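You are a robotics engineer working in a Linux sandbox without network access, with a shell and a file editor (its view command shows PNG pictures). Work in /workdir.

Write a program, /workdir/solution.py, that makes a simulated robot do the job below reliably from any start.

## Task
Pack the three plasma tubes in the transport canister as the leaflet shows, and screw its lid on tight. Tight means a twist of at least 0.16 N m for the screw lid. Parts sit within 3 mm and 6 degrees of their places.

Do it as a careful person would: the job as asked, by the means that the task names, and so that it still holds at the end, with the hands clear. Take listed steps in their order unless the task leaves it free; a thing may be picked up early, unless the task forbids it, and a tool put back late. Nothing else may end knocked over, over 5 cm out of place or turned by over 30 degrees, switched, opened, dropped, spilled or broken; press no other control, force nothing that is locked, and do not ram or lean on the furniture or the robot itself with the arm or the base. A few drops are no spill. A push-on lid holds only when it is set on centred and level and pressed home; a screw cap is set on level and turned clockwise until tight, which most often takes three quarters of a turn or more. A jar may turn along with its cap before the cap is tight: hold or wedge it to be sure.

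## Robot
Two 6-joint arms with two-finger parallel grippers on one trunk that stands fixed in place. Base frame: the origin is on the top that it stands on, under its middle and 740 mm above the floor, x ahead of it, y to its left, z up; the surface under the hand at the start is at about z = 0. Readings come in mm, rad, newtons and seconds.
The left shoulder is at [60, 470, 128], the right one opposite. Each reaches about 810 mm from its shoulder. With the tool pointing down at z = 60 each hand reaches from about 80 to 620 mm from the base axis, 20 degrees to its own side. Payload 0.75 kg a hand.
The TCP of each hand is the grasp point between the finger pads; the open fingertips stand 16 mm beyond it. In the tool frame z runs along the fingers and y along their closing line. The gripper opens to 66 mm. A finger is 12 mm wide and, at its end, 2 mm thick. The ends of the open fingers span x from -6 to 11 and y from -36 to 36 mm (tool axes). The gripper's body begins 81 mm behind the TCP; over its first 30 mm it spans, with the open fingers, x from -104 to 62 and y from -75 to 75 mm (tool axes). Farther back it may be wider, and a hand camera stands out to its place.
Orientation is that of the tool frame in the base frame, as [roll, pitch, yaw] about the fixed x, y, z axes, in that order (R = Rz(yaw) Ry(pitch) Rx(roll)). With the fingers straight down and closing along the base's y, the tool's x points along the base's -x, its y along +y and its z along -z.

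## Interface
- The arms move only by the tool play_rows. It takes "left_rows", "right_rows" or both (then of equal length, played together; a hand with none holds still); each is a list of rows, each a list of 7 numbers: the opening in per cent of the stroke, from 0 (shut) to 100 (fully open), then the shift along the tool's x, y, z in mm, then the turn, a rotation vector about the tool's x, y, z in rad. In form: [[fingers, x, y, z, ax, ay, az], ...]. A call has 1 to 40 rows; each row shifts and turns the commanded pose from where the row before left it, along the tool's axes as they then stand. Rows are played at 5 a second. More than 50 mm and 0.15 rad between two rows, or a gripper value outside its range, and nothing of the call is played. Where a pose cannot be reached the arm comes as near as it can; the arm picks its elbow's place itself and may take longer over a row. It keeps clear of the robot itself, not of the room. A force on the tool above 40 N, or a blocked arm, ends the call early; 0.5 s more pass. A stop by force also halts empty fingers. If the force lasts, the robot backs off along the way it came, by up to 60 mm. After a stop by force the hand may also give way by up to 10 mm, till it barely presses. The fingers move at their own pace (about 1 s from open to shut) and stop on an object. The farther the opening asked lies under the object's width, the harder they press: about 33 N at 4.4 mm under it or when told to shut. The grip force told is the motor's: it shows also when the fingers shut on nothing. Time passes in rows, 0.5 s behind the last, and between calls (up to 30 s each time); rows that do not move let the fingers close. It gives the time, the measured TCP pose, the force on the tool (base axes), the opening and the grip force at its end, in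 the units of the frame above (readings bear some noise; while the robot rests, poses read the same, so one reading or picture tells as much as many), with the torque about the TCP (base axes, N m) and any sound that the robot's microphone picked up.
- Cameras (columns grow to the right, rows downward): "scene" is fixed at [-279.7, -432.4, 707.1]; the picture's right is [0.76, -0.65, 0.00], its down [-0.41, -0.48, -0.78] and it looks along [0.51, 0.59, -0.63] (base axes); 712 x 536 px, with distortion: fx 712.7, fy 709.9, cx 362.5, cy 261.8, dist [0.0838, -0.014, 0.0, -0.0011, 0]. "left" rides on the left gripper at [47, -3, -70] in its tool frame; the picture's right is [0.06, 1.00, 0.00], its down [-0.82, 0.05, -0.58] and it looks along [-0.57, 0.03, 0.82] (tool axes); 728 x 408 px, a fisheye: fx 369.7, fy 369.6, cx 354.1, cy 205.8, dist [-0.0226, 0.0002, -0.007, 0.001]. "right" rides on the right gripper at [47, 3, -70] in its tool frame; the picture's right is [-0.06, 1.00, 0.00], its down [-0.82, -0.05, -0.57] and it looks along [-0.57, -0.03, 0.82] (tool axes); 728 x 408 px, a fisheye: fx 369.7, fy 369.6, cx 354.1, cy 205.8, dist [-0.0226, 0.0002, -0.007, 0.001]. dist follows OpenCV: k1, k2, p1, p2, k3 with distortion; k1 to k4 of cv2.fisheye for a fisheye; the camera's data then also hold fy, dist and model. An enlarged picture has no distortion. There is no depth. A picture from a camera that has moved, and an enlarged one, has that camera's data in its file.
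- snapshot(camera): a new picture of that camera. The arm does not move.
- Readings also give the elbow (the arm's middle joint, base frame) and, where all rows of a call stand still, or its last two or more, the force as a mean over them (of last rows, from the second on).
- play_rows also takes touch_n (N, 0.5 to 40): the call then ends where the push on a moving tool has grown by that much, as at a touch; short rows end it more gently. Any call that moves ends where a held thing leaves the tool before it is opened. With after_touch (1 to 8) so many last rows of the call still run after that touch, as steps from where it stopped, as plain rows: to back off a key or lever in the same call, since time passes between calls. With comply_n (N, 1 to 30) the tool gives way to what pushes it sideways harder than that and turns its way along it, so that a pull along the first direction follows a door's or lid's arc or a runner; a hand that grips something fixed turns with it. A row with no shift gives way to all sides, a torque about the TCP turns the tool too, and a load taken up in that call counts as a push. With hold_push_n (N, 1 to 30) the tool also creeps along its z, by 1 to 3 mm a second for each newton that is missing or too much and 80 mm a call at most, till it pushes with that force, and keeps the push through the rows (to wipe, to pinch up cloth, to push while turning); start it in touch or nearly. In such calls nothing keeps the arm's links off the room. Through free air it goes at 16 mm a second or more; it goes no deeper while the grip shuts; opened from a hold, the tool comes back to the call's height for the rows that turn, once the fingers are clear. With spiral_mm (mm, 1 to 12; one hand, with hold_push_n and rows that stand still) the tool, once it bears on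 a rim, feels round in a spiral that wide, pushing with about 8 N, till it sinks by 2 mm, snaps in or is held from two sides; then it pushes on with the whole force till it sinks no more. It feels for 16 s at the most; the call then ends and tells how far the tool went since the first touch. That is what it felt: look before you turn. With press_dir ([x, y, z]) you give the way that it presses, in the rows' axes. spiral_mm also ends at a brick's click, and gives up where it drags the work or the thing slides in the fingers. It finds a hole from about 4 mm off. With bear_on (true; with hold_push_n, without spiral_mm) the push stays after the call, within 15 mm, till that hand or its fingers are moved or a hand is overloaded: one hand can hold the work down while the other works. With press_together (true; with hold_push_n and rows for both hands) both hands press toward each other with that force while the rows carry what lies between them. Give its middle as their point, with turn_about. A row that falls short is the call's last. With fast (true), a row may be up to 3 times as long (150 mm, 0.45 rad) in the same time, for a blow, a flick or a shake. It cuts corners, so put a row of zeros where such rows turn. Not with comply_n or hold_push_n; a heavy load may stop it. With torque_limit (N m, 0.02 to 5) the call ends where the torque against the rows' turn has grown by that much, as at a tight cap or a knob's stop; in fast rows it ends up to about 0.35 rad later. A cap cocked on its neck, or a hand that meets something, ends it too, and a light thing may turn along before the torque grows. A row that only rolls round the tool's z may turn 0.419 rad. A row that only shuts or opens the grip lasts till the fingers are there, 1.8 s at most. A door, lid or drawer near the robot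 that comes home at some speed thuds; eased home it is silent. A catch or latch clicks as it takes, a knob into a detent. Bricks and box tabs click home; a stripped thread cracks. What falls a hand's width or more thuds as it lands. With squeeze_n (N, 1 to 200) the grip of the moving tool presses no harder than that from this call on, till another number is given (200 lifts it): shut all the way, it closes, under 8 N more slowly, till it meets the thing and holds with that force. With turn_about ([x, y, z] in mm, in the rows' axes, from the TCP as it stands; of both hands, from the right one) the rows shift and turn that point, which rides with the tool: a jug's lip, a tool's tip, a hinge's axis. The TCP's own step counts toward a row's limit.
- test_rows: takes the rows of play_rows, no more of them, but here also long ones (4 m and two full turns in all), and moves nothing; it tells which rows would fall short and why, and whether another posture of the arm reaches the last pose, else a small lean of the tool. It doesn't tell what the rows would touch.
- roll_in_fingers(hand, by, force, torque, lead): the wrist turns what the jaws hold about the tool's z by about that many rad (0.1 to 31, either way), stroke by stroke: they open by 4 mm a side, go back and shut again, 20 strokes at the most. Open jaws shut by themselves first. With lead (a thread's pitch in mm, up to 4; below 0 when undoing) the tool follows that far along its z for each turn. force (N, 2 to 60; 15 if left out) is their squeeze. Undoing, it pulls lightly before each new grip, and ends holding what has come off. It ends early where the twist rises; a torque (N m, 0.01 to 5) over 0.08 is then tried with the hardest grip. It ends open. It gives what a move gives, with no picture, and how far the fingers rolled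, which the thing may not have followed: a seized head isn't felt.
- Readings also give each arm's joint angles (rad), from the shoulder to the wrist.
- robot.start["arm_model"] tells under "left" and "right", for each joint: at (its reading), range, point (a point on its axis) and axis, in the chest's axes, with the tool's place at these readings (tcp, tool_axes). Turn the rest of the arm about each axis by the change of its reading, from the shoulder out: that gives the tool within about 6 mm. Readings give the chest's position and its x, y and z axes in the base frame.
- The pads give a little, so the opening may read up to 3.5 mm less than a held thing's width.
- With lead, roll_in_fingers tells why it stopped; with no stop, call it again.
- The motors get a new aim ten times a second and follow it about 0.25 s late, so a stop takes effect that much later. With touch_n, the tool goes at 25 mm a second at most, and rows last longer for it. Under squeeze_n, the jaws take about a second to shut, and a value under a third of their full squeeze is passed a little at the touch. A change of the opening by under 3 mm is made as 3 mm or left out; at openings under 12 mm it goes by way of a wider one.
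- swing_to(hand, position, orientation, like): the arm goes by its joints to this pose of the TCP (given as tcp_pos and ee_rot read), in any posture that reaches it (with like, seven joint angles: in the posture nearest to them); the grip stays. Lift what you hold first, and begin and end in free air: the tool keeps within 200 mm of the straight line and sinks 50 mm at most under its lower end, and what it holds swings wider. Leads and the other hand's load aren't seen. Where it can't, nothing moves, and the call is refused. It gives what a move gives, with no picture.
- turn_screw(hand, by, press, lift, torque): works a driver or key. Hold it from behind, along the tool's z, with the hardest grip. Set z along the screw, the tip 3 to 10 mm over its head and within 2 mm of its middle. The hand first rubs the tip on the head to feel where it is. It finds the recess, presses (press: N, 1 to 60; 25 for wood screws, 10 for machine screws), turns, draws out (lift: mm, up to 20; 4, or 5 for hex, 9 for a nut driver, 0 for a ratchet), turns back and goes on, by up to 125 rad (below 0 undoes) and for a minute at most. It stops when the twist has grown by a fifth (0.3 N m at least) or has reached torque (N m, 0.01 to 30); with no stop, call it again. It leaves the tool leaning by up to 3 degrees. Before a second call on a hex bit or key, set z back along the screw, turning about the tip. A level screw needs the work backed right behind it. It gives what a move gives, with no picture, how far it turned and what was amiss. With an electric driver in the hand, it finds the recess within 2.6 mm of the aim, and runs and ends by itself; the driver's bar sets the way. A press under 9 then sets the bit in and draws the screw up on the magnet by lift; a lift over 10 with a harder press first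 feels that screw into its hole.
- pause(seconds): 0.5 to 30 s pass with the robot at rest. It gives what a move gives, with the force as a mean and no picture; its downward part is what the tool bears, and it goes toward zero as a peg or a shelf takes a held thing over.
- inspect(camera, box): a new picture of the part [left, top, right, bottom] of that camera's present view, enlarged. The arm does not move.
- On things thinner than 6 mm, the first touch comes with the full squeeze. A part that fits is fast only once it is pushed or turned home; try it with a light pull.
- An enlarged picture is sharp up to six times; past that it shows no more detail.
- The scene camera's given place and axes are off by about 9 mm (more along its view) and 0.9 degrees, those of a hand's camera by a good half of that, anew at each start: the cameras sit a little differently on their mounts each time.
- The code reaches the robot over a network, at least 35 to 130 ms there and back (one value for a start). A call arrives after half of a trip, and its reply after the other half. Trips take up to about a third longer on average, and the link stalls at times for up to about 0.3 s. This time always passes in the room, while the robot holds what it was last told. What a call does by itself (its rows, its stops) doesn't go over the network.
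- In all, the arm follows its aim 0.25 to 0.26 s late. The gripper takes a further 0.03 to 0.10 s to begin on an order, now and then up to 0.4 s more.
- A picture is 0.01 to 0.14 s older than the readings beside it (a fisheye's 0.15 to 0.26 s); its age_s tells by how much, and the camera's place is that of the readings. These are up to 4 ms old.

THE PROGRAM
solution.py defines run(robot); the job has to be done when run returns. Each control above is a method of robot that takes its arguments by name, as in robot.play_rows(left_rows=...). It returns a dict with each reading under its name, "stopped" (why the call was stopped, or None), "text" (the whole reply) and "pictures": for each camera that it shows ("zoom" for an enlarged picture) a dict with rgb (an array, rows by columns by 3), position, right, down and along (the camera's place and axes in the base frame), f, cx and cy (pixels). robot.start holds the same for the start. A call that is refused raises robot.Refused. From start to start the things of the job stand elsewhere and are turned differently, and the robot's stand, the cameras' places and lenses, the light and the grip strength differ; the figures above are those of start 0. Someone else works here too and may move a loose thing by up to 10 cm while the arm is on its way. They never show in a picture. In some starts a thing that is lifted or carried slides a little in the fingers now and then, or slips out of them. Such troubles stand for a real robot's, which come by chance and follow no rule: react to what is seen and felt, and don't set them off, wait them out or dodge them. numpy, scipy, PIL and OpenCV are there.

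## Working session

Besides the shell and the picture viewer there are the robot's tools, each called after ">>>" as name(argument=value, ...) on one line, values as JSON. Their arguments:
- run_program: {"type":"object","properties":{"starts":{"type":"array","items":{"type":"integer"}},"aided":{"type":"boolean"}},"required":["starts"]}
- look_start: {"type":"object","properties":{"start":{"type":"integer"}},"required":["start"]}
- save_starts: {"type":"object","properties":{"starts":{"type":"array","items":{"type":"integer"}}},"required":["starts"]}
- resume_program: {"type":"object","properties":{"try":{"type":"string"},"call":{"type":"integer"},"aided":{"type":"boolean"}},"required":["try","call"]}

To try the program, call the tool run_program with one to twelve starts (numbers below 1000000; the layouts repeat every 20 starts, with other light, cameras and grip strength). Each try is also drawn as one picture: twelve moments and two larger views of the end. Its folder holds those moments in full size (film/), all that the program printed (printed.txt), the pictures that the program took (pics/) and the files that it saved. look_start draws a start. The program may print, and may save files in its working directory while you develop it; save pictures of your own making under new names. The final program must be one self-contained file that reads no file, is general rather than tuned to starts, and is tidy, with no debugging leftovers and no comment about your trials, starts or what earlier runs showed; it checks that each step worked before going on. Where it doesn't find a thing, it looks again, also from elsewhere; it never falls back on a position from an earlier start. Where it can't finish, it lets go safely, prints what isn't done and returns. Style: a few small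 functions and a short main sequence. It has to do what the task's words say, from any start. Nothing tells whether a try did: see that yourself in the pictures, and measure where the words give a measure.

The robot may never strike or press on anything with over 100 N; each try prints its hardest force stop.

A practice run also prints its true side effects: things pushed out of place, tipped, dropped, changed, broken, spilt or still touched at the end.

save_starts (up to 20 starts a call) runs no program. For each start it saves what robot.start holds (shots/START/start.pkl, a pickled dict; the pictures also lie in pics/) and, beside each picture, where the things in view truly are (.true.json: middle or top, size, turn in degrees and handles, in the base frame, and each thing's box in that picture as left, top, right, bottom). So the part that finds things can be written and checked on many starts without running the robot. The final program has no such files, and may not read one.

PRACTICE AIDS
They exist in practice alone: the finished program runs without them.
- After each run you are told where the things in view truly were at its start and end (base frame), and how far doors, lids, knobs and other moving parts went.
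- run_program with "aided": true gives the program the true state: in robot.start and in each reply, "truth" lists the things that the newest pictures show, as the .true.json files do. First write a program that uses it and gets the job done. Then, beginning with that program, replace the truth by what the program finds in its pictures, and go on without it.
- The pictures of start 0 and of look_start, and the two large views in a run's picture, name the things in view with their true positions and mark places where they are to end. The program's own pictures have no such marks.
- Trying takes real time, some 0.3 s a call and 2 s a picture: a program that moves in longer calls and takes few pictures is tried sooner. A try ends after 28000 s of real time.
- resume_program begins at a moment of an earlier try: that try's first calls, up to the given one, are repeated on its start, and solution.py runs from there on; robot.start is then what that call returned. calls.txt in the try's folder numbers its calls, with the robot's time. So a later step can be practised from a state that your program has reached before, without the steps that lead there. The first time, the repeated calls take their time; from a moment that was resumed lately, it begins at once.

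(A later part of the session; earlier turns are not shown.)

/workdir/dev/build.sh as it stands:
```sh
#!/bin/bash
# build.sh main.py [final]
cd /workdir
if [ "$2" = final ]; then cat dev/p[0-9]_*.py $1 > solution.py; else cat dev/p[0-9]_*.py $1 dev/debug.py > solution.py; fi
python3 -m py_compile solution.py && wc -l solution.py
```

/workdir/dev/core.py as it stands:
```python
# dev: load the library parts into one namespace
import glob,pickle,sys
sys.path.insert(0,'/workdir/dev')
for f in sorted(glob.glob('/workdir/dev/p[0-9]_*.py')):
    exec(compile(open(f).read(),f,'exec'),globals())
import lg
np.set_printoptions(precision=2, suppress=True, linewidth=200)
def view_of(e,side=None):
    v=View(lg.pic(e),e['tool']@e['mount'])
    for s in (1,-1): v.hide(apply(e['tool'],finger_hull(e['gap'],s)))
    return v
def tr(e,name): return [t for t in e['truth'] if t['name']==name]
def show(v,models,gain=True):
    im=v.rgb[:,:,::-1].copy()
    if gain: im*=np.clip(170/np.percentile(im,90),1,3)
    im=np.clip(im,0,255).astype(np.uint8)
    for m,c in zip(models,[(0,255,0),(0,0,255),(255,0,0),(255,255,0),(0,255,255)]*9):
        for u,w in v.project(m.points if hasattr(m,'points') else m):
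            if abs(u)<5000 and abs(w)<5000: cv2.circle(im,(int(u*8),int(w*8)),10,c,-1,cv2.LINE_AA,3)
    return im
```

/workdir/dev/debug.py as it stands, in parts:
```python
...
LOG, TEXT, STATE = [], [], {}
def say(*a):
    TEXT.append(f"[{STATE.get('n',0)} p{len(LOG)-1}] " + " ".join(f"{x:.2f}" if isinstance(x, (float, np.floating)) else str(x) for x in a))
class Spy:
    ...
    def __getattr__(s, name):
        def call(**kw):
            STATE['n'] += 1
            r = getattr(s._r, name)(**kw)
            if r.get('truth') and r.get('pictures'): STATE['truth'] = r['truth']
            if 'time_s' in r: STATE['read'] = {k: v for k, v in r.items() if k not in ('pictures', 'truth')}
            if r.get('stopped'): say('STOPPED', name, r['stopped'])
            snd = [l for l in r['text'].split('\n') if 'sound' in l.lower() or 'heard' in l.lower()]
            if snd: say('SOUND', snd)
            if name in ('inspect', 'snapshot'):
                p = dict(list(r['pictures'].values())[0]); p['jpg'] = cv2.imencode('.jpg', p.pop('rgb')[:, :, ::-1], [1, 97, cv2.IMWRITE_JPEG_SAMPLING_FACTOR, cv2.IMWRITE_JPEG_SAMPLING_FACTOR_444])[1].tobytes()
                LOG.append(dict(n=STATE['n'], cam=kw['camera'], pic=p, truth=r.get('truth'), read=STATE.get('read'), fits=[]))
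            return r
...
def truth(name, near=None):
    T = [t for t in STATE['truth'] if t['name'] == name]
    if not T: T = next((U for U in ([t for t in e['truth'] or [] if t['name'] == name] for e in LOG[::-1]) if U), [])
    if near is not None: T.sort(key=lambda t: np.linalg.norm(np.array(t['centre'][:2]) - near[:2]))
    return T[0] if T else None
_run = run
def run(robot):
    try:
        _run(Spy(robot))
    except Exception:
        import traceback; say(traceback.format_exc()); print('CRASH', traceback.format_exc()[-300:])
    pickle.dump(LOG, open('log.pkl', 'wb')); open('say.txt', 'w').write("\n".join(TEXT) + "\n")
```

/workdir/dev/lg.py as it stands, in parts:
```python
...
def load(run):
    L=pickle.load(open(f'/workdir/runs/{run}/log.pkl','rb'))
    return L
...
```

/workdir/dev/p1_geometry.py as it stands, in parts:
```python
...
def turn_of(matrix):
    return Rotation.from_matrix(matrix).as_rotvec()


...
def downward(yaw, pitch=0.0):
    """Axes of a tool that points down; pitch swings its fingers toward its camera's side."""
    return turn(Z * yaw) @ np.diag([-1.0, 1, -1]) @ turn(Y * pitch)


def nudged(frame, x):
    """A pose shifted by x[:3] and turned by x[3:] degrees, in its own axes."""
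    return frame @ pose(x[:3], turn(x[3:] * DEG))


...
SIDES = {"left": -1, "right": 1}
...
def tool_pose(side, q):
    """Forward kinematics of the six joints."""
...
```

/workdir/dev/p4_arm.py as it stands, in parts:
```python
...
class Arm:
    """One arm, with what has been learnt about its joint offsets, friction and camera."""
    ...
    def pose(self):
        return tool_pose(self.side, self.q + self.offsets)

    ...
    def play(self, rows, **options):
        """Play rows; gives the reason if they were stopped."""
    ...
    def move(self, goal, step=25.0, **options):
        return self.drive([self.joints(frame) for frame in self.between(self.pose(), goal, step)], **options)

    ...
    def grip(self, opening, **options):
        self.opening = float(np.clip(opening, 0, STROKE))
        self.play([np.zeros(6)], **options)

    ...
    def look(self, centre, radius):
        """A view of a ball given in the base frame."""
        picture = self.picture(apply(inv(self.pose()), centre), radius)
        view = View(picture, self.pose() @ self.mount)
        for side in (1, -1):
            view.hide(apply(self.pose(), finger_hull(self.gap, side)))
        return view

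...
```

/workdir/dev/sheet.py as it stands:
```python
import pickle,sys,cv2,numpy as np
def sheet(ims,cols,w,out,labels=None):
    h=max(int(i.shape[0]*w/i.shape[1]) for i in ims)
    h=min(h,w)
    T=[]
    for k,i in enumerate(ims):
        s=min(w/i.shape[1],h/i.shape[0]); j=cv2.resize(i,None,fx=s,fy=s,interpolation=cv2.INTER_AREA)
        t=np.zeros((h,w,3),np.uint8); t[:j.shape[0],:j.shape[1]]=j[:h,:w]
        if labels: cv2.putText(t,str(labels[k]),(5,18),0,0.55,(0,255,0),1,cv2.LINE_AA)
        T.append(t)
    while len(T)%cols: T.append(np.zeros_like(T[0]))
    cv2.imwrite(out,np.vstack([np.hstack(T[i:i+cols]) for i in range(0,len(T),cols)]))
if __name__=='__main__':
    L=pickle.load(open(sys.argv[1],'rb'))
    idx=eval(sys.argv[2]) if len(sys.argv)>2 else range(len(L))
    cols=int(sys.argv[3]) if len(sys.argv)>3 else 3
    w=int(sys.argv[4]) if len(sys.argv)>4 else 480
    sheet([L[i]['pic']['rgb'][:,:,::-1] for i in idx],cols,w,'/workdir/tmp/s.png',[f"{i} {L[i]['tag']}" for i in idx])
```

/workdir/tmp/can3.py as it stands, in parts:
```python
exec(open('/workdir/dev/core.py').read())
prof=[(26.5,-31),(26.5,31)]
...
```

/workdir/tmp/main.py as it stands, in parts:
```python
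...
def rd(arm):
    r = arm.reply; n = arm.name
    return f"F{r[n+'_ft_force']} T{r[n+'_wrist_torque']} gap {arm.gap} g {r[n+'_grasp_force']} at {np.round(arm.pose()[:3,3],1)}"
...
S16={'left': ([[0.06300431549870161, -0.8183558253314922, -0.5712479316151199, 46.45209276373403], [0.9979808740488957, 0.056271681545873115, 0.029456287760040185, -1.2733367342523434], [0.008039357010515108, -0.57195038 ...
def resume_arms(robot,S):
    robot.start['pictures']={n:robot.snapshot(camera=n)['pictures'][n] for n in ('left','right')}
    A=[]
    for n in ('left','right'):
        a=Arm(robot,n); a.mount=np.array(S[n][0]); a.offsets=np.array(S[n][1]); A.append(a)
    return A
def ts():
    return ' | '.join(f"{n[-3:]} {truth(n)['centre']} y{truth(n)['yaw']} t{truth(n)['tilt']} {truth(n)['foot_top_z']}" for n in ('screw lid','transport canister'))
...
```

>>> resume_program(try="012_start16", call=184, aided=true)

```text
start 16: the program ran to its end; ended at 239 s after 21 calls; force stops 0; side effects: tc lid is still touched; picture: runs/013_start16/film.png
truly, at the start (base frame, mm): transport canister middle [140.0, 2.0, 31.0], turned -104.0 degrees; absorbent pad middle [85.0, 229.0, 18.0], turned -82.0 degrees; foam insert middle [269.0, 235.0, 25.0], turned -66.0 degrees; plasma tube middle [95.0, 160.0, 51.0], turned -82.0 degrees; plasma tube middle [135.0, 165.0, 51.0], turned -82.0 degrees; plasma tube middle [174.0, 171.0, 51.0], turned -82.0 degrees; screw lid middle [89.0, -220.0, 41.0], turned -30.0 degrees; canister leaflet middle [383.0, -36.0, 133.0], turned -96.0 degrees; tube board middle [124.0, 204.0, 19.0], turned -82.0 degrees; lid board middle [114.0, -198.0, 7.0], turned -76.0 degrees
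truly, at the end (base frame, mm): transport canister middle [136.0, 1.0, 31.0], turned -92.0 degrees; foam insert middle [136.0, 1.0, 45.0], turned -59.0 degrees; plasma tube middle [135.0, 13.0, 61.0], turned -115.0 degrees; plasma tube middle [125.0, -5.0, 61.0], turned -173.0 degrees; plasma tube middle [147.0, -4.0, 61.0], turned -54.0 degrees; screw lid middle [137.0, -113.0, 147.0], turned 88.0 degrees; tube board middle [124.0, 204.0, 19.0], turned -82.0 degrees; lid board middle [184.0, -250.0, 7.0], turned -104.0 degrees; canister leaflet middle [383.0, -36.0, 133.0], turned -96.0 degrees
```

```bash
cd /workdir && cut -c1-400 runs/013_start16/say.txt; python3 dev/lg.py 013_start16 "range(2,12)" 4 480
```

```text
[3 p2] start F[1.0, -1.2, 4.9] T[-0.02, 0.01, -0.03] gap 58.8 g 24.4 at [  91.7 -219.2   59.3] lid [89.0, -220.0, 41.0] y-29.0 t0 [11.0, 70.0] | ter [136.0, 1.0, 31.0] y-92.0 t0 [0.0, 62.0] {'centre': [114.0, -198.0, 7.0], 'yaw': -76.0, 'tilt': 0}
[5 p3] up F[0.4, 0.5, -10.6] T[0.35, -0.01, 0.03] gap 58.8 g 24.4 at [  91.1 -220.3   86.6] lid [88.0, -222.0, 68.0] y-30.0 t0 [38.0, 98.0] | ter [136.0, 1.0, 31.0] y-92.0 t0 [0.0, 62.0] {'centre': [113.0, -199.0, 33.0], 'yaw': -76.0, 'tilt': 1}
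[7 p4] up F[0.0, 1.1, -10.6] T[0.34, 0.02, 0.01] gap 58.8 g 23.9 at [  90.4 -220.5  114.2] lid [88.0, -222.0, 96.0] y-30.0 t0 [66.0, 125.0] | ter [136.0, 1.0, 31.0] y-92.0 t0 [0.0, 62.0] {'centre': [113.0, -200.0, 61.0], 'yaw': -76.0, 'tilt': 2}
[9 p5] up F[-0.9, 1.3, -10.3] T[0.3, 0.06, -0.07] gap 58.8 g 24.4 at [  90.1 -221.3  141.4] lid [88.0, -223.0, 123.0] y-30.0 t0 [93.0, 152.0] | ter [136.0, 1.0, 31.0] y-92.0 t0 [0.0, 62.0] {'centre': [113.0, -201.0, 88.0], 'yaw': -76.0, 'tilt': 2}
[11 p6] up F[-0.1, 2.7, -10.2] T[0.38, 0.07, 0.0] gap 58.8 g 24.0 at [  90.  -221.8  169.5] lid [87.0, -224.0, 151.0] y-30.0 t0 [121.0, 181.0] | ter [136.0, 1.0, 31.0] y-92.0 t0 [0.0, 62.0] {'centre': [113.0, -201.0, 116.0], 'yaw': -77.0, 'tilt': 2}
[13 p7] on F[-1.2, -7.9, -4.3] T[0.1, -0.09, 0.01] gap 58.8 g 24.0 at [ 100.5 -199.2  171. ] lid [99.0, -200.0, 152.0] y-6.0 t0 [123.0, 182.0] | ter [136.0, 1.0, 31.0] y-92.0 t0 [0.0, 62.0] {'centre': [184.0, -250.0, 7.0], 'yaw': -104.0, 'tilt': 0}
[15 p8] on F[-3.2, -9.0, -3.1] T[-0.11, -0.08, 0.02] gap 58.8 g 24.4 at [ 108.4 -178.4  169.8] lid [108.0, -179.0, 151.0] y18.0 t1 [121.0, 181.0] | ter [136.0, 1.0, 31.0] y-92.0 t0 [0.0, 62.0] {'centre': [184.0, -250.0, 7.0], 'yaw': -104.0, 'tilt': 0}
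[17 p9] on F[-2.4, -8.6, -4.8] T[0.25, -0.02, -0.06] gap 58.8 g 24.2 at [ 118.3 -159.9  169.8] lid [119.0, -160.0, 151.0] y42.0 t1 [121.0, 181.0] | ter [136.0, 1.0, 31.0] y-92.0 t0 [0.0, 62.0] {'centre': [184.0, -250.0, 7.0], 'yaw': -104.0, 'tilt': 0}
[19 p10] on F[-3.4, -9.5, -4.4] T[0.29, -0.1, -0.02] gap 58.8 g 23.6 at [ 126.2 -138.7  169. ] lid [127.0, -137.0, 145.0] y64.0 t0 [115.0, 175.0] | ter [136.0, 1.0, 31.0] y-92.0 t0 [0.0, 62.0] {'centre': [184.0, -250.0, 7.0], 'yaw': -104.0, 'tilt': 0}
[21 p11] on F[-3.3, -10.6, -4.7] T[0.39, -0.05, -0.06] gap 58.8 g 23.6 at [ 136.9 -116.3  170.7] lid [137.0, -113.0, 147.0] y88.0 t0 [117.0, 177.0] | ter [136.0, 1.0, 31.0] y-92.0 t0 [0.0, 62.0] {'centre': [184.0, -250.0, 7.0], 'yaw': -104.0, 'tilt': 0}
```

View /workdir/tmp/s.png

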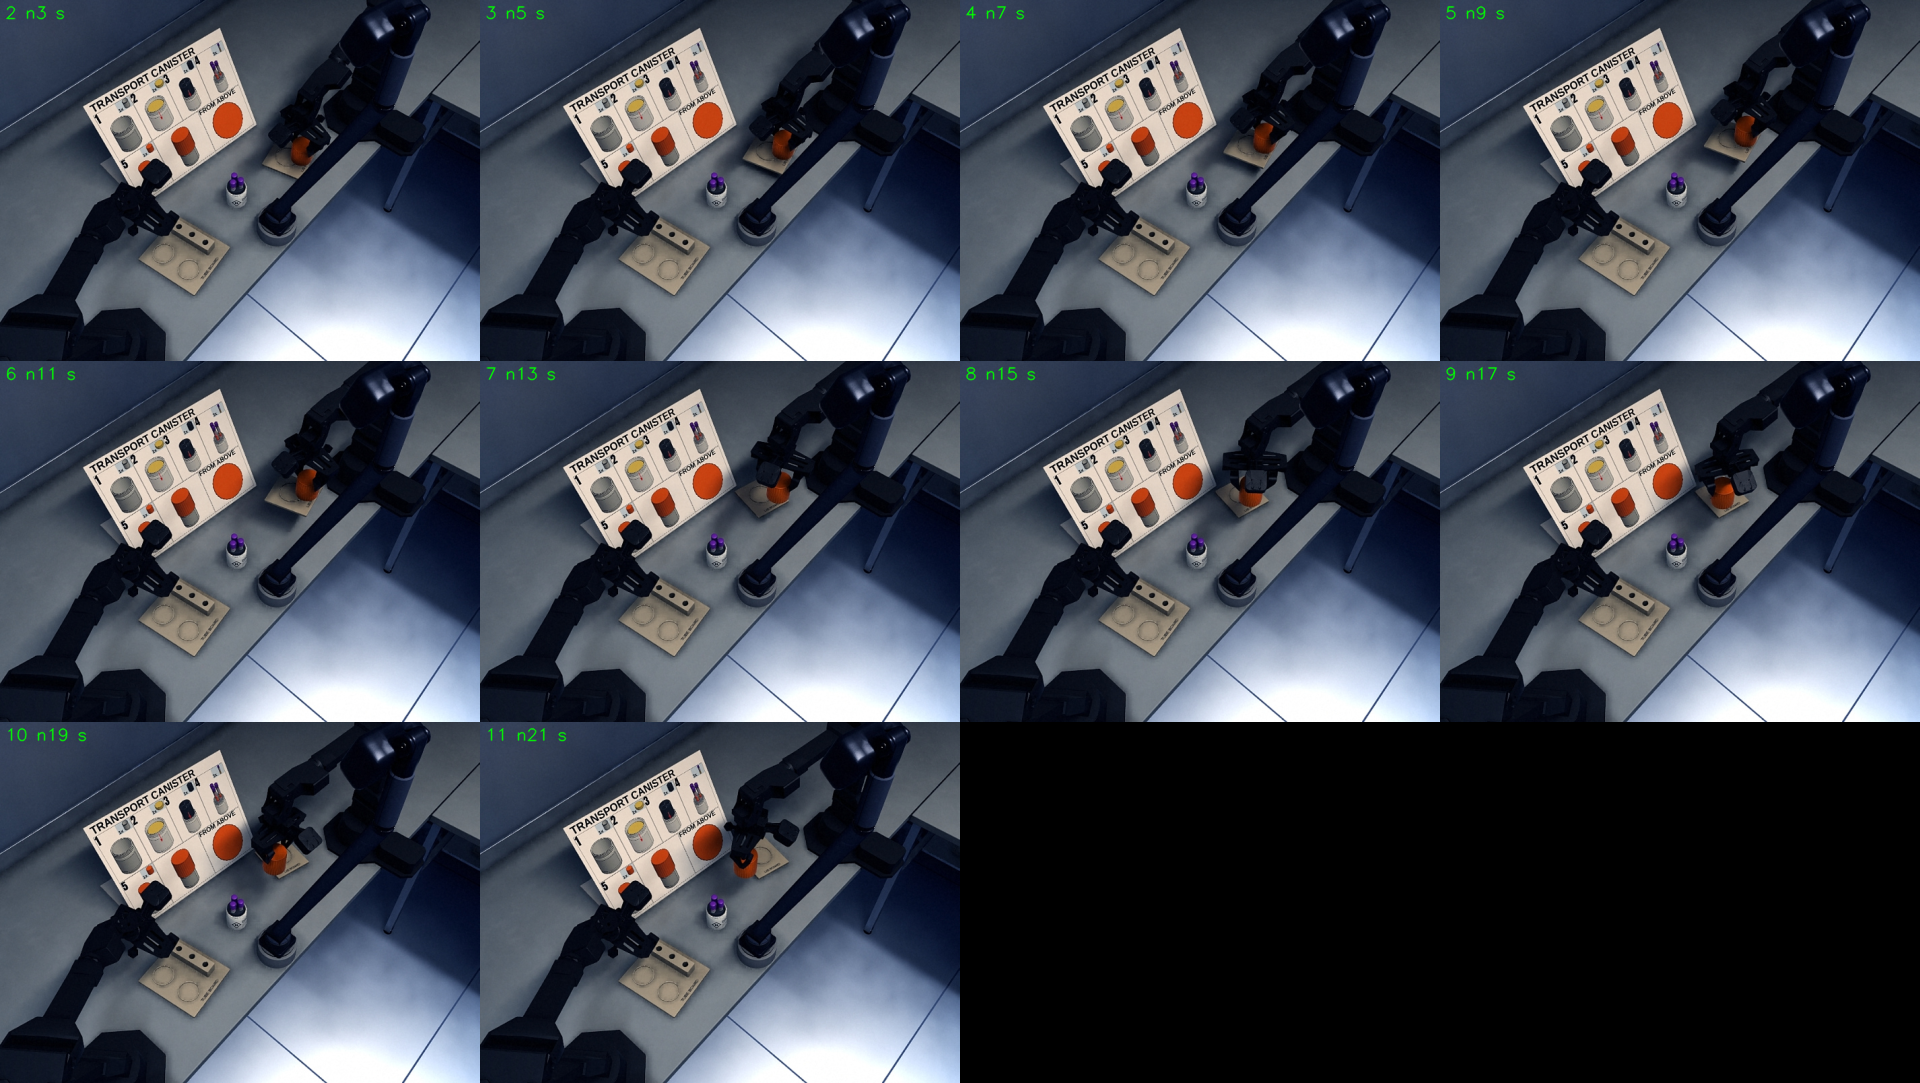

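```bash
cd /workdir
cat > tmp/m.py <<'EOF'
def run(robot):
    L,Rr=resume_arms(robot,S16); Rr.opening=0
    about=[4.0,0,20]
    Rr.grip(66); say(rd(Rr))
    s=Rr.play([[0,0,0,0,0,-0.14]]*36,turn_about=about); say(s,Rr.q,rd(Rr))
    Rr.grip(0,squeeze_n=200); L.look(np.array([125,0,70]),70); say(rd(Rr),ts())
    push=8
    for k in range(24):
        s=Rr.play([[0,0,0,0,0,0.07]]*3+[[0]*6]*2,hold_push_n=push,turn_about=about)
        y0=truth('transport canister')['yaw']
        L.look(np.array([125,0,70]),70); say(k,push,round(Rr.q[5],3),rd(Rr),ts())
        if abs(truth('transport canister')['yaw']-y0)>6:
            push+=6
            if push>26: break
        if s or Rr.q[5]>2.7: break
EOF
cat dev/t_base.py tmp/m.py > tmp/main.py && dev/build.sh tmp/main.py
```

```text
616 solution.py
```

>>> resume_program(try="012_start16", call=235, aided=true)

```text
start 16: the program ran to its end; ended at 316 s after 54 calls; force stops 0; side effects: tc can is still touched; picture: runs/014_start16/film.png
truly, at the start (base frame, mm): transport canister middle [140.0, 2.0, 31.0], turned -104.0 degrees; absorbent pad middle [85.0, 229.0, 18.0], turned -82.0 degrees; foam insert middle [269.0, 235.0, 25.0], turned -66.0 degrees; plasma tube middle [95.0, 160.0, 51.0], turned -82.0 degrees; plasma tube middle [135.0, 165.0, 51.0], turned -82.0 degrees; plasma tube middle [174.0, 171.0, 51.0], turned -82.0 degrees; screw lid middle [89.0, -220.0, 41.0], turned -30.0 degrees; canister leaflet middle [383.0, -36.0, 133.0], turned -96.0 degrees; tube board middle [124.0, 204.0, 19.0], turned -82.0 degrees; lid board middle [114.0, -198.0, 7.0], turned -76.0 degrees
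truly, at the end (base frame, mm): transport canister middle [63.0, -43.0, 30.0], turned -30.0 degrees; screw lid middle [37.0, -89.0, 30.0], turned -30.0 degrees; lid board middle [161.0, -94.0, 7.0], turned -12.0 degrees; tube board middle [124.0, 204.0, 19.0], turned -82.0 degrees; canister leaflet middle [383.0, -36.0, 133.0], turned -96.0 degrees
```

```bash
cd /workdir && cut -c1-400 runs/014_start16/say.txt; python3 dev/lg.py 014_start16 "[2,4,6,8,10,12,14,16,18,20,22,24]" 4 400
```

```text
[3 p1] F[0.1, 0.8, 3.4] T[0.13, 0.03, 0.04] gap 66.0 g 0.0 at [142.3  -6.6  93.7]
[4 p1] None [ 1.409  0.448  1.422  0.017  1.272 -2.221] F[1.4, 10.3, 0.5] T[-0.12, 0.1, -0.02] gap 66.0 g 0.0 at [136.4  -6.4  82.8]
[6 p2] F[1.3, 8.3, -0.8] T[-0.14, 0.09, 0.01] gap 0.0 g 24.0 at [136.6  -6.9  82.6] lid [37.0, -89.0, 30.0] y-30.0 t90 [-12.0, 71.0] | ter [63.0, -43.0, 30.0] y-30.0 t90 [-7.0, 67.0]
[8 p3] 0 8 -2.02 F[0.6, 4.1, 4.4] T[-0.36, 0.02, 0.04] gap 0.0 g 24.3 at [135.8  -5.1  75.7] lid [37.0, -89.0, 30.0] y-30.0 t90 [-12.0, 71.0] | ter [63.0, -43.0, 30.0] y-30.0 t90 [-7.0, 67.0]
[10 p4] 1 8 -1.81 F[1.0, 2.8, 5.4] T[-0.38, 0.14, -0.01] gap 0.0 g 24.3 at [136.2  -3.2  61. ] lid [37.0, -89.0, 30.0] y-30.0 t90 [-12.0, 71.0] | ter [63.0, -43.0, 30.0] y-30.0 t90 [-7.0, 67.0]
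[12 p5] 2 8 -1.60 F[0.0, 2.2, 4.9] T[-0.36, -0.03, 0.08] gap 0.0 g 24.3 at [135.7  -2.5  44.6] lid [37.0, -89.0, 30.0] y-30.0 t90 [-12.0, 71.0] | ter [63.0, -43.0, 30.0] y-30.0 t90 [-7.0, 67.0]
[14 p6] 3 8 -1.40 F[1.0, 2.9, 5.3] T[-0.35, -0.04, 0.07] gap 0.0 g 23.8 at [135.4  -1.1  28.9] lid [37.0, -89.0, 30.0] y-30.0 t90 [-12.0, 71.0] | ter [63.0, -43.0, 30.0] y-30.0 t90 [-7.0, 67.0]
[16 p7] 4 8 -1.19 F[0.9, 5.2, 15.5] T[-0.59, 0.03, 0.01] gap 0.0 g 23.4 at [135.    0.1  15.4] lid [37.0, -89.0, 30.0] y-30.0 t90 [-12.0, 71.0] | ter [63.0, -43.0, 30.0] y-30.0 t90 [-7.0, 67.0]
[18 p8] 5 8 -0.98 F[-0.9, -1.7, 12.4] T[-0.32, -0.12, 0.06] gap 0.0 g 24.0 at [136.1   1.1  15.5] lid [37.0, -89.0, 30.0] y-30.0 t90 [-12.0, 71.0] | ter [63.0, -43.0, 30.0] y-30.0 t90 [-7.0, 67.0]
[20 p9] 6 8 -0.77 F[-0.1, -3.7, 13.1] T[-0.35, -0.12, 0.09] gap 0.0 g 23.7 at [137.4   1.8  15.5] lid [37.0, -89.0, 30.0] y-30.0 t90 [-12.0, 71.0] | ter [63.0, -43.0, 30.0] y-30.0 t90 [-7.0, 67.0]
[22 p10] 7 8 -0.56 F[-2.0, -7.1, 14.3] T[-0.22, -0.14, 0.1] gap 0.0 g 24.5 at [138.9   2.7  15.4] lid [37.0, -89.0, 30.0] y-30.0 t90 [-12.0, 71.0] | ter [63.0, -43.0, 30.0] y-30.0 t90 [-7.0, 67.0]
[24 p11] 8 8 -0.35 F[1.1, -7.7, 11.1] T[0.03, -0.09, 0.07] gap 0.0 g 24.0 at [140.6   3.   15.6] lid [37.0, -89.0, 30.0] y-30.0 t90 [-12.0, 71.0] | ter [63.0, -43.0, 30.0] y-30.0 t90 [-7.0, 67.0]
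[26 p12] 9 8 -0.14 F[2.2, -3.3, 14.4] T[-0.4, 0.11, 0.03] gap 0.0 g 24.1 at [142.1   3.1  15.6] lid [37.0, -89.0, 30.0] y-30.0 t90 [-12.0, 71.0] | ter [63.0, -43.0, 30.0] y-30.0 t90 [-7.0, 67.0]
[28 p13] 10 8 0.07 F[2.9, 1.5, 7.8] T[-0.24, -0.14, 0.14] gap 0.0 g 24.6 at [144.    2.7  15.6] lid [37.0, -89.0, 30.0] y-30.0 t90 [-12.0, 71.0] | ter [63.0, -43.0, 30.0] y-30.0 t90 [-7.0, 67.0]
[30 p14] 11 8 0.27 F[4.2, 2.6, 9.9] T[-0.36, -0.1, 0.18] gap 0.0 g 23.5 at [145.5   2.2  15.7] lid [37.0, -89.0, 30.0] y-30.0 t90 [-12.0, 71.0] | ter [63.0, -43.0, 30.0] y-30.0 t90 [-7.0, 67.0]
[32 p15] 12 8 0.48 F[3.4, 3.1, 9.0] T[-0.32, -0.06, 0.14] gap 0.0 g 24.1 at [146.6   1.5  15.6] lid [37.0, -89.0, 30.0] y-30.0 t90 [-12.0, 71.0] | ter [63.0, -43.0, 30.0] y-30.0 t90 [-7.0, 67.0]
[34 p16] 13 8 0.69 F[3.2, -0.4, 8.3] T[-0.1, -0.12, 0.16] gap 0.0 g 24.2 at [147.7   0.6  15.6] lid [37.0, -89.0, 30.0] y-30.0 t90 [-12.0, 71.0] | ter [63.0, -43.0, 30.0] y-30.0 t90 [-7.0, 67.0]
[36 p17] 14 8 0.90 F[4.1, -1.5, 8.1] T[-0.01, -0.14, 0.12] gap 0.0 g 24.0 at [148.7  -0.   15.6] lid [37.0, -89.0, 30.0] y-30.0 t90 [-12.0, 71.0] | ter [63.0, -43.0, 30.0] y-30.0 t90 [-7.0, 67.0]
[38 p18] 15 8 1.11 F[6.0, 5.5, 10.3] T[-0.42, 0.19, 0.03] gap 0.0 g 24.0 at [149.4  -1.3  15.8] lid [37.0, -89.0, 30.0] y-30.0 t90 [-12.0, 71.0] | ter [63.0, -43.0, 30.0] y-30.0 t90 [-7.0, 67.0]
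[40 p19] 16 8 1.32 F[5.7, 5.7, 13.0] T[-0.46, 0.24, 0.06] gap 0.0 g 23.8 at [149.5  -2.5  15.6] lid [37.0, -89.0, 30.0] y-30.0 t90 [-12.0, 71.0] | ter [63.0, -43.0, 30.0] y-30.0 t90 [-7.0, 67.0]
[42 p20] 17 8 1.52 F[5.0, 5.4, 12.4] T[-0.52, 0.02, 0.18] gap 0.0 g 24.1 at [149.6  -3.6  15.7] lid [37.0, -89.0, 30.0] y-30.0 t90 [-12.0, 71.0] | ter [63.0, -43.0, 30.0] y-30.0 t90 [-7.0, 67.0]
[44 p21] 18 8 1.73 F[4.2, 4.5, 11.3] T[-0.47, 0.04, 0.12] gap 0.0 g 23.7 at [149.4  -5.4  15.5] lid [37.0, -89.0, 30.0] y-30.0 t90 [-12.0, 71.0] | ter [63.0, -43.0, 30.0] y-30.0 t90 [-7.0, 67.0]
[46 p22] 19 8 1.95 F[3.5, -1.6, 11.1] T[-0.2, 0.17, 0.08] gap 0.0 g 23.9 at [147.8  -5.5  15.3] lid [37.0, -89.0, 30.0] y-30.0 t90 [-12.0, 71.0] | ter [63.0, -43.0, 30.0] y-30.0 t90 [-7.0, 67.0]
[48 p23] 20 8 2.16 F[3.0, -1.2, 10.3] T[-0.38, 0.16, 0.06] gap 0.0 g 24.1 at [146.7  -6.2  15.4] lid [37.0, -89.0, 30.0] y-30.0 t90 [-12.0, 71.0] | ter [63.0, -43.0, 30.0] y-30.0 t90 [-7.0, 67.0]
[50 p24] 21 8 2.37 F[4.0, 1.1, 11.0] T[-0.44, 0.11, 0.02] gap 0.0 g 24.1 at [146.8  -5.9  15.4] lid [37.0, -89.0, 30.0] y-30.0 t90 [-12.0, 71.0] | ter [63.0, -43.0, 30.0] y-30.0 t90 [-7.0, 67.0]
[52 p25] 22 8 2.58 F[5.8, 6.1, 13.0] T[-0.47, 0.05, 0.07] gap 0.0 g 24.1 at [147.1  -5.7  15.4] lid [37.0, -89.0, 30.0] y-30.0 t90 [-12.0, 71.0] | ter [63.0, -43.0, 30.0] y-30.0 t90 [-7.0, 67.0]
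[54 p26] 23 8 2.79 F[5.4, 8.4, 12.5] T[-0.48, -0.17, 0.13] gap 0.0 g 24.2 at [147.2  -5.6  15.4] lid [37.0, -89.0, 30.0] y-30.0 t90 [-12.0, 71.0] | ter [63.0, -43.0, 30.0] y-30.0 t90 [-7.0, 67.0]
```

View /workdir/tmp/s.png

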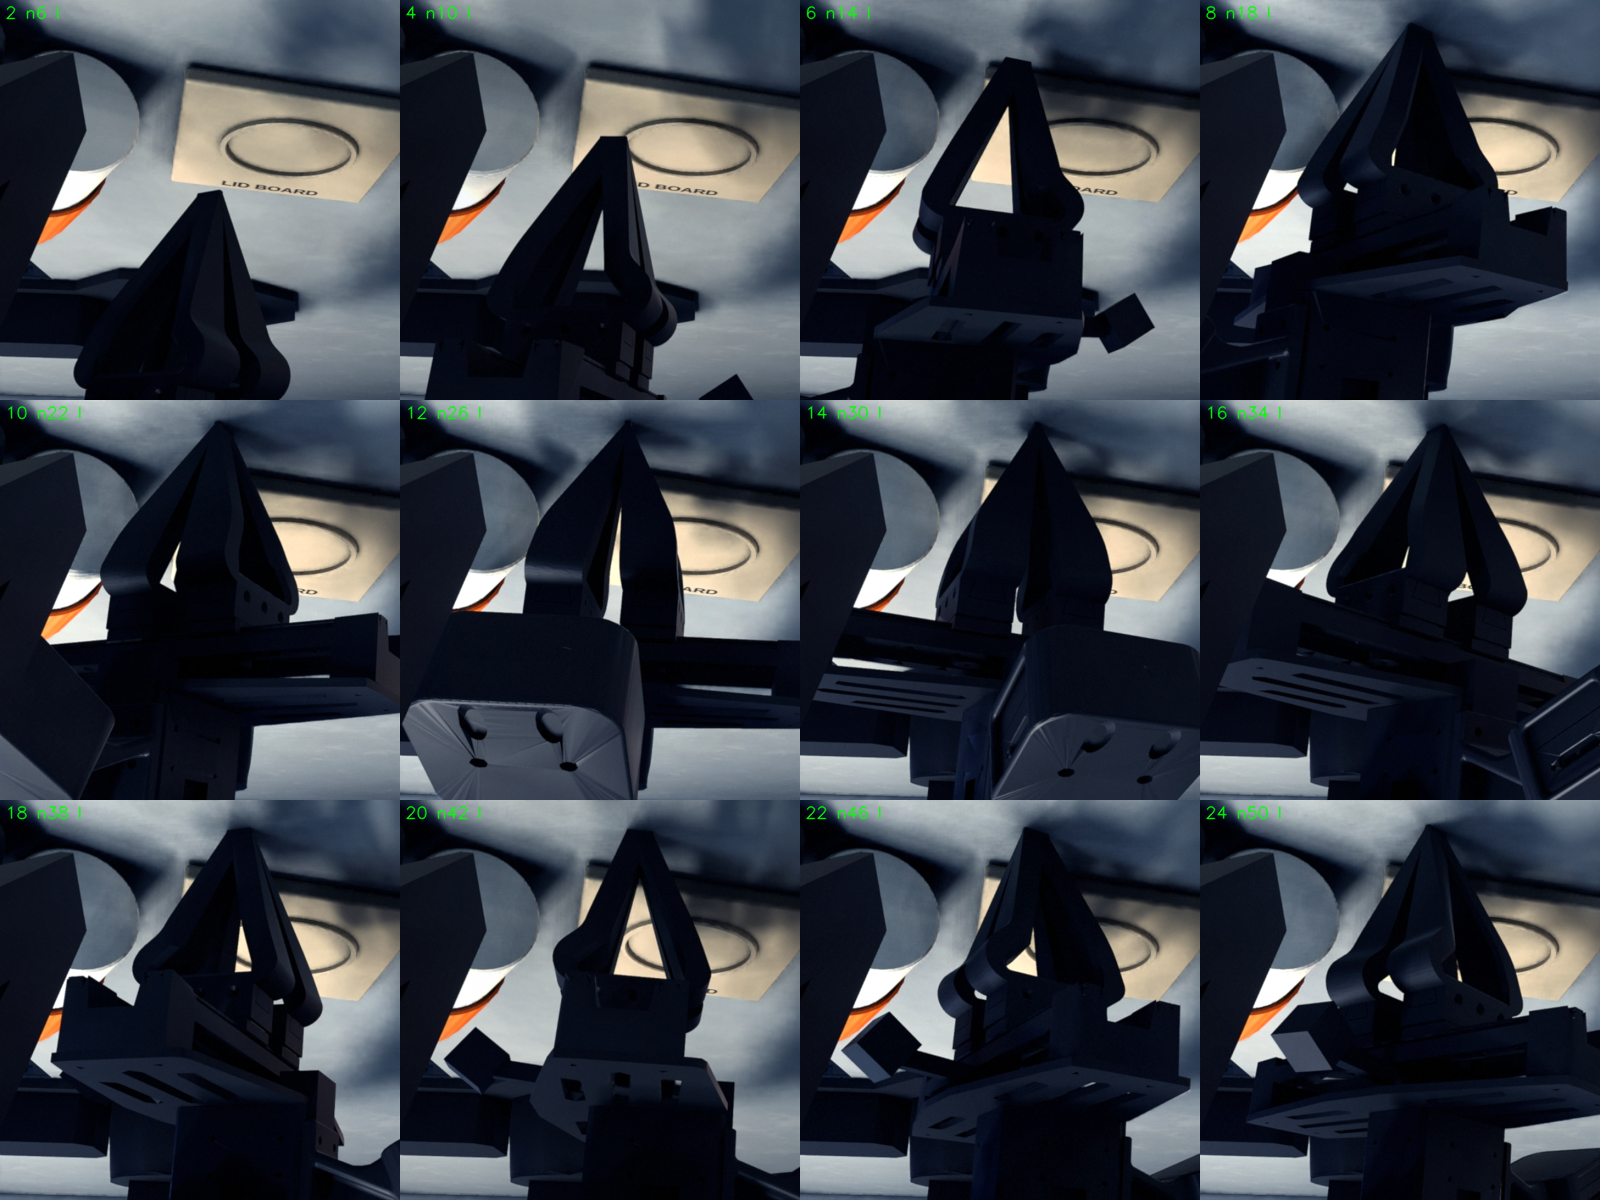

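```bash
cd /workdir && python3 - <<'EOF'
s=open('/workdir/dev/debug.py').read()
s=s.replace("_run = run\n","""MOVES = []
_play = Arm.play
def _play2(self, rows, **k):
    aim = self.aim.copy(); r = _play(self, rows, **k); n = self.name
    MOVES.append(dict(n=STATE['n'], arm=n, aim=aim, q=self.q.copy(), F=self.reply[n+'_ft_force'], T=self.reply[n+'_wrist_torque'], gap=self.gap, opts=k, stopped=r, joints=self.reply[n+'_joint angles'], text=self.reply['text'] if r or k else ''))
    return r
Arm.play = _play2
_run = run
""").replace("pickle.dump(LOG, open('log.pkl', 'wb'));","pickle.dump(LOG, open('log.pkl', 'wb')); pickle.dump(MOVES, open('moves.pkl', 'wb'));")
s=s.replace("snd = [l for l in r['text'].split('\\n') if 'sound' in l.lower() or 'heard' in l.lower()]","snd = [l for l in r['text'].split('\\n') if l.strip() and not l.startswith(('left', 'right', 'time_s', 'chest')) and name not in ('inspect', 'snapshot')]")
open('/workdir/dev/debug.py','w').write(s)
EOF
cat > tmp/m.py <<'EOF'
def run(robot):
    L=Arm(robot,'left'); Rr=Arm(robot,'right')
    rng=np.random.default_rng(1)
    for arm in (L,Rr):
        arm.move(pose([200,-300*arm.side,230],downward(0)))
    for arm in (L,Rr):
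        for k in range(40):
            y=-arm.side*rng.uniform(60,250)
            g=pose([rng.uniform(130,200),y,rng.uniform(150,220)],downward(arm.side*1.2+rng.uniform(-1,1),rng.uniform(-.2,.2)))
            if k%2: g=nudged(arm.pose(),rng.normal(size=6)*[4,4,4,1,1,3])
            arm.move(g)
            if k%4==0: arm.play([np.zeros(6)]*3)
        arm.move(pose([200,-300*arm.side,230],downward(0)))
    arm=Rr; arm.opening=0
    arm.move(pose([230,-330,100],downward(0.6))); arm.move(pose([230,-330,28],downward(0.6)))
    say('over',rd(arm))
    for z in (15,10,5,0,-5,-10,0,10,20,30):
        arm.move(pose([230,-330,z],downward(0.6)),free=False); say(z,rd(arm))
    s=arm.move(pose([230,-330,-10],downward(0.6)),free=False,touch_n=12,step=5); say('touch',rd(arm))
    arm.play([np.zeros(6)]*3); say(rd(arm))
    arm.play([[0,0,-20,0,0,0],np.zeros(6)]); say('up20',rd(arm))
    arm.play([[0,0,-20,0,0,0],np.zeros(6)]); say('up20',rd(arm))
EOF
cat dev/t_base.py tmp/m.py > tmp/main.py && dev/build.sh tmp/main.py
```

```text
630 solution.py
```

>>> run_program(starts=[16,10,1], aided=true)

```text
start 16: the program ran to its end; ended at 183 s after 120 calls; force stops 7, the hardest at 67 N; side effects: none; picture: runs/015_start16/film.png
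truly, at the start (base frame, mm): transport canister middle [140.0, 2.0, 31.0], turned -104.0 degrees; absorbent pad middle [85.0, 229.0, 18.0], turned -82.0 degrees; foam insert middle [269.0, 235.0, 25.0], turned -66.0 degrees; plasma tube middle [95.0, 160.0, 51.0], turned -82.0 degrees; plasma tube middle [135.0, 165.0, 51.0], turned -82.0 degrees; plasma tube middle [174.0, 171.0, 51.0], turned -82.0 degrees; screw lid middle [89.0, -220.0, 41.0], turned -30.0 degrees; canister leaflet middle [383.0, -36.0, 133.0], turned -96.0 degrees; tube board middle [124.0, 204.0, 19.0], turned -82.0 degrees; lid board middle [114.0, -198.0, 7.0], turned -76.0 degrees
truly, at the end (base frame, mm): transport canister middle [140.0, 2.0, 31.0], turned -104.0 degrees; absorbent pad middle [85.0, 229.0, 18.0], turned -82.0 degrees; foam insert middle [269.0, 235.0, 25.0], turned -66.0 degrees; plasma tube middle [95.0, 160.0, 51.0], turned -82.0 degrees; plasma tube middle [135.0, 165.0, 51.0], turned -82.0 degrees; plasma tube middle [174.0, 171.0, 51.0], turned -82.0 degrees; screw lid middle [89.0, -220.0, 41.0], turned -30.0 degrees; lid board middle [114.0, -198.0, 7.0], turned -76.0 degrees; tube board middle [124.0, 204.0, 19.0], turned -82.0 degrees; canister leaflet middle [383.0, -36.0, 133.0], turned -96.0 degrees

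start 10: the program ran to its end; ended at 192 s after 120 calls; force stops 7, the hardest at 56 N; side effects: none; picture: runs/015_start10/film.png
truly, at the start (base frame, mm): transport canister middle [184.0, 6.0, 31.0], turned -82.0 degrees; absorbent pad middle [77.0, 278.0, 18.0], turned 103.0 degrees; foam insert middle [258.0, 293.0, 25.0], turned 90.0 degrees; plasma tube middle [113.0, 170.0, 51.0], turned -90.0 degrees; plasma tube middle [153.0, 170.0, 51.0], turned -90.0 degrees; plasma tube middle [193.0, 170.0, 51.0], turned -90.0 degrees; screw lid middle [173.0, -202.0, 36.0], turned 42.0 degrees; canister leaflet middle [401.0, -25.0, 133.0], turned -96.0 degrees; lid board middle [98.0, -176.0, 7.0], turned -75.0 degrees; tube board middle [148.0, 210.0, 19.0], turned -90.0 degrees
truly, at the end (base frame, mm): transport canister middle [184.0, 6.0, 31.0], turned -82.0 degrees; absorbent pad middle [77.0, 278.0, 18.0], turned 103.0 degrees; foam insert middle [258.0, 293.0, 25.0], turned 90.0 degrees; plasma tube middle [113.0, 170.0, 51.0], turned -90.0 degrees; plasma tube middle [153.0, 170.0, 51.0], turned -90.0 degrees; plasma tube middle [193.0, 170.0, 51.0], turned -90.0 degrees; screw lid middle [173.0, -202.0, 36.0], turned 42.0 degrees; lid board middle [98.0, -176.0, 7.0], turned -75.0 degrees; tube board middle [148.0, 210.0, 19.0], turned -90.0 degrees; canister leaflet middle [401.0, -25.0, 133.0], turned -96.0 degrees

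start 1: the program ran to its end; ended at 185 s after 120 calls; force stops 7, the hardest at 62 N; side effects: none; picture: runs/015_start1/film.png
truly, at the start (base frame, mm): transport canister middle [171.0, -18.0, 31.0], turned -104.0 degrees; absorbent pad middle [112.0, 268.0, 18.0], turned -95.0 degrees; foam insert middle [234.0, 326.0, 25.0], turned 176.0 degrees; plasma tube middle [105.0, 199.0, 51.0], turned -95.0 degrees; plasma tube middle [145.0, 195.0, 51.0], turned -95.0 degrees; plasma tube middle [185.0, 192.0, 51.0], turned -95.0 degrees; screw lid middle [130.0, -248.0, 41.0], turned -73.0 degrees; canister leaflet middle [383.0, 17.0, 133.0], turned -93.0 degrees; lid board middle [126.0, -206.0, 7.0], turned -117.0 degrees; tube board middle [144.0, 235.0, 19.0], turned -95.0 degrees
truly, at the end (base frame, mm): transport canister middle [171.0, -18.0, 31.0], turned -104.0 degrees; absorbent pad middle [112.0, 268.0, 18.0], turned -95.0 degrees; foam insert middle [234.0, 326.0, 25.0], turned 176.0 degrees; plasma tube middle [105.0, 199.0, 51.0], turned -95.0 degrees; plasma tube middle [145.0, 195.0, 51.0], turned -95.0 degrees; plasma tube middle [185.0, 192.0, 51.0], turned -95.0 degrees; screw lid middle [130.0, -248.0, 41.0], turned -73.0 degrees; lid board middle [126.0, -206.0, 7.0], turned -117.0 degrees; tube board middle [144.0, 235.0, 19.0], turned -95.0 degrees; canister leaflet middle [383.0, 17.0, 133.0], turned -93.0 degrees
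```

```bash
cd /workdir && cut -c1-330 runs/015_start16/say.txt; cat > tmp/kp.py <<'EOF'
exec(open('/workdir/dev/core.py').read())
def jac(side,q):
    T=tool_pose(side,q); J=[]
    for d in np.eye(6)*1e-5:
        U=tool_pose(side,q+d); J.append(np.r_[(U-T)[:3,3]/1000,turn_of(U[:3,:3]@T[:3,:3].T)]/1e-5)
    return np.array(J)
import matplotlib; matplotlib.use('Agg'); import matplotlib.pyplot as plt
fig,ax=plt.subplots(3,6,figsize=(20,10))
for i,run in enumerate(('015_start16','015_start10','015_start1')):
    M=pickle.load(open(f'/workdir/runs/{run}/moves.pkl','rb'))
    for arm in ('left','right'):
        m=[]
        for e in M:
            if e['stopped']: break
            if e['arm']==arm: m.append(e)
        tau=np.array([jac(SIDES[arm],e['q'])@np.r_[e['F'],e['T']] for e in m]); d=np.array([e['aim']-e['q'] for e in m])
        o=[]
        for j in range(6):
            ax[i,j].plot(tau[:,j],d[:,j]*1e3,'.')
            p=np.polyfit(tau[:,j],d[:,j]*1e3,1); o.append(f"kp {-1e3/p[0]:.0f} off {p[1]:.1f} sd {np.std(d[:,j]*1e3-np.polyval(p,tau[:,j])):.1f}")
        print(run,arm,len(m),' | '.join(o))
plt.tight_layout(); plt.savefig('/workdir/tmp/s.png',dpi=80)
EOF
python3 tmp/kp.py
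```

```text
[106 p-1] over F[2.0, -1.0, 6.8] T[-0.18, 0.31, -0.06] gap 0.0 g 22.2 at [ 229.8 -327.8   29. ]
[107 p-1] 15 F[0.5, 2.5, 14.3] T[-0.32, 0.34, 0.12] gap 0.0 g 21.3 at [ 229.7 -327.9   16.4]
[108 p-1] STOPPED play_rows stopped in row 2 (right hand): the force on the tool passed its limit at 44 N (the readings are from after the stop); the commanded pose is now the measured one
[108 p-1] SOUND ['stops so far: 1, the hardest at 44 N', 'stopped in row 2 (right hand): the force on the tool passed its limit at 44 N (the readings are from after the stop); the commanded pose is now the measured one']
[108 p-1] 10 F[-1.7, -0.8, 0.1] T[-0.15, 0.08, 0.06] gap 0.2 g 0.0 at [ 230.5 -328.5   16.3]
[109 p-1] STOPPED play_rows stopped in row 2 (right hand): the force on the tool passed its limit at 50 N (the readings are from after the stop); the commanded pose is now the measured one
[109 p-1] SOUND ['stops so far: 2, the hardest at 50 N', 'stopped in row 2 (right hand): the force on the tool passed its limit at 50 N (the readings are from after the stop); the commanded pose is now the measured one']
[109 p-1] 5 F[-3.8, -2.3, 5.0] T[0.07, -0.2, 0.14] gap 0.0 g 0.0 at [ 230.4 -328.2   16.2]
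[110 p-1] STOPPED play_rows stopped in row 2 (right hand): the force on the tool passed its limit at 49 N (the readings are from after the stop); the commanded pose is now the measured one
[110 p-1] SOUND ['stops so far: 3, the hardest at 50 N', 'stopped in row 2 (right hand): the force on the tool passed its limit at 49 N (the readings are from after the stop); the commanded pose is now the measured one']
[110 p-1] 0 F[-2.4, -3.1, 5.8] T[0.16, -0.17, 0.01] gap 0.0 g 0.1 at [ 230.4 -328.3   16.2]
[111 p-1] STOPPED play_rows stopped in row 2 (right hand): the force on the tool passed its limit at 67 N (the readings are from after the stop); the commanded pose is now the measured one
[111 p-1] SOUND ['stops so far: 4, the hardest at 67 N', 'stopped in row 2 (right hand): the force on the tool passed its limit at 67 N (the readings are from after the stop); the commanded pose is now the measured one']
[111 p-1] -5 F[-3.4, -1.7, 8.4] T[0.06, -0.19, 0.12] gap 0.0 g 0.1 at [ 230.3 -328.2   16.2]
[112 p-1] STOPPED play_rows stopped in row 3 (right hand): the force on the tool passed its limit at 57 N (the readings are from after the stop); the commanded pose is now the measured one
[112 p-1] SOUND ['stops so far: 5, the hardest at 67 N', 'stopped in row 3 (right hand): the force on the tool passed its limit at 57 N (the readings are from after the stop); the commanded pose is now the measured one']
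[112 p-1] -10 F[-4.2, -2.2, 7.1] T[0.1, -0.17, 0.11] gap 0.0 g 0.1 at [ 230.2 -328.1   16.2]
[113 p-1] STOPPED play_rows stopped in row 2 (right hand): the force on the tool passed its limit at 47 N (the readings are from after the stop); the commanded pose is now the measured one
[113 p-1] SOUND ['stops so far: 6, the hardest at 67 N', 'stopped in row 2 (right hand): the force on the tool passed its limit at 47 N (the readings are from after the stop); the commanded pose is now the measured one']
[113 p-1] 0 F[-2.4, -2.3, 6.5] T[0.17, -0.12, -0.05] gap 0.0 g 0.0 at [ 230.3 -328.2   16.2]
[114 p-1] STOPPED play_rows stopped in row 2 (right hand): the force on the tool passed its limit at 40 N (the readings are from after the stop); the commanded pose is now the measured one
[114 p-1] SOUND ['stops so far: 7, the hardest at 67 N', 'stopped in row 2 (right hand): the force on the tool passed its limit at 40 N (the readings are from after the stop); the commanded pose is now the measured one']
[114 p-1] 10 F[-3.2, -3.1, 5.7] T[0.15, -0.14, 0.0] gap 0.0 g 0.0 at [ 230.3 -328.2   16.2]
[115 p-1] SOUND ['stops so far: 7, the hardest at 67 N']
[115 p-1] 20 F[0.0, 1.3, -8.2] T[0.22, -0.32, 0.03] gap 0.0 g 0.1 at [ 230.4 -330.1   19.4]
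[116 p-1] SOUND ['stops so far: 7, the hardest at 67 N']
[116 p-1] 30 F[0.4, 2.1, -9.4] T[0.21, -0.28, 0.05] gap 0.0 g 0.0 at [ 230.9 -330.2   28.6]
[117 p-1] STOPPED play_rows stopped in row 4 (right hand): the force on the tool changed by as much as was asked; the commanded pose now lies on the row's line, as far along as the tool got
[117 p-1] SOUND ['stops so far: 7, the hardest at 67 N', "stopped in row 4 (right hand): the force on the tool changed by as much as was asked; the commanded pose now lies on the row's line, as far along as the tool got"]
[117 p-1] touch F[-4.3, -2.5, 2.6] T[0.04, -0.04, 0.03] gap 0.0 g 0.0 at [ 230.2 -330.4   16.3]
[118 p-1] SOUND ['stops so far: 7, the hardest at 67 N']
[118 p-1] F[-3.8, -2.6, 3.2] T[0.16, -0.2, 0.0] gap 0.0 g 0.1 at [ 230.2 -330.4   16.4]
[119 p-1] SOUND ['stops so far: 7, the hardest at 67 N']
[119 p-1] up20 F[0.2, -0.2, -8.9] T[0.22, -0.29, 0.02] gap 0.0 g 0.0 at [ 227.4 -333.1   31.1]
[120 p-1] SOUND ['stops so far: 7, the hardest at 67 N']
[120 p-1] up20 F[0.6, 0.9, -8.2] T[0.19, -0.3, 0.01] gap 0.0 g 0.2 at [ 227.6 -332.8   50. ]Traceback (most recent call last):
  File "/workdir/tmp/kp.py", line 7, in <module>
    import matplotlib; matplotlib.use('Agg'); import matplotlib.pyplot as plt
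    ^^^^^^^^^^^^^^^^^
ModuleNotFoundError: No module named 'matplotlib'
```

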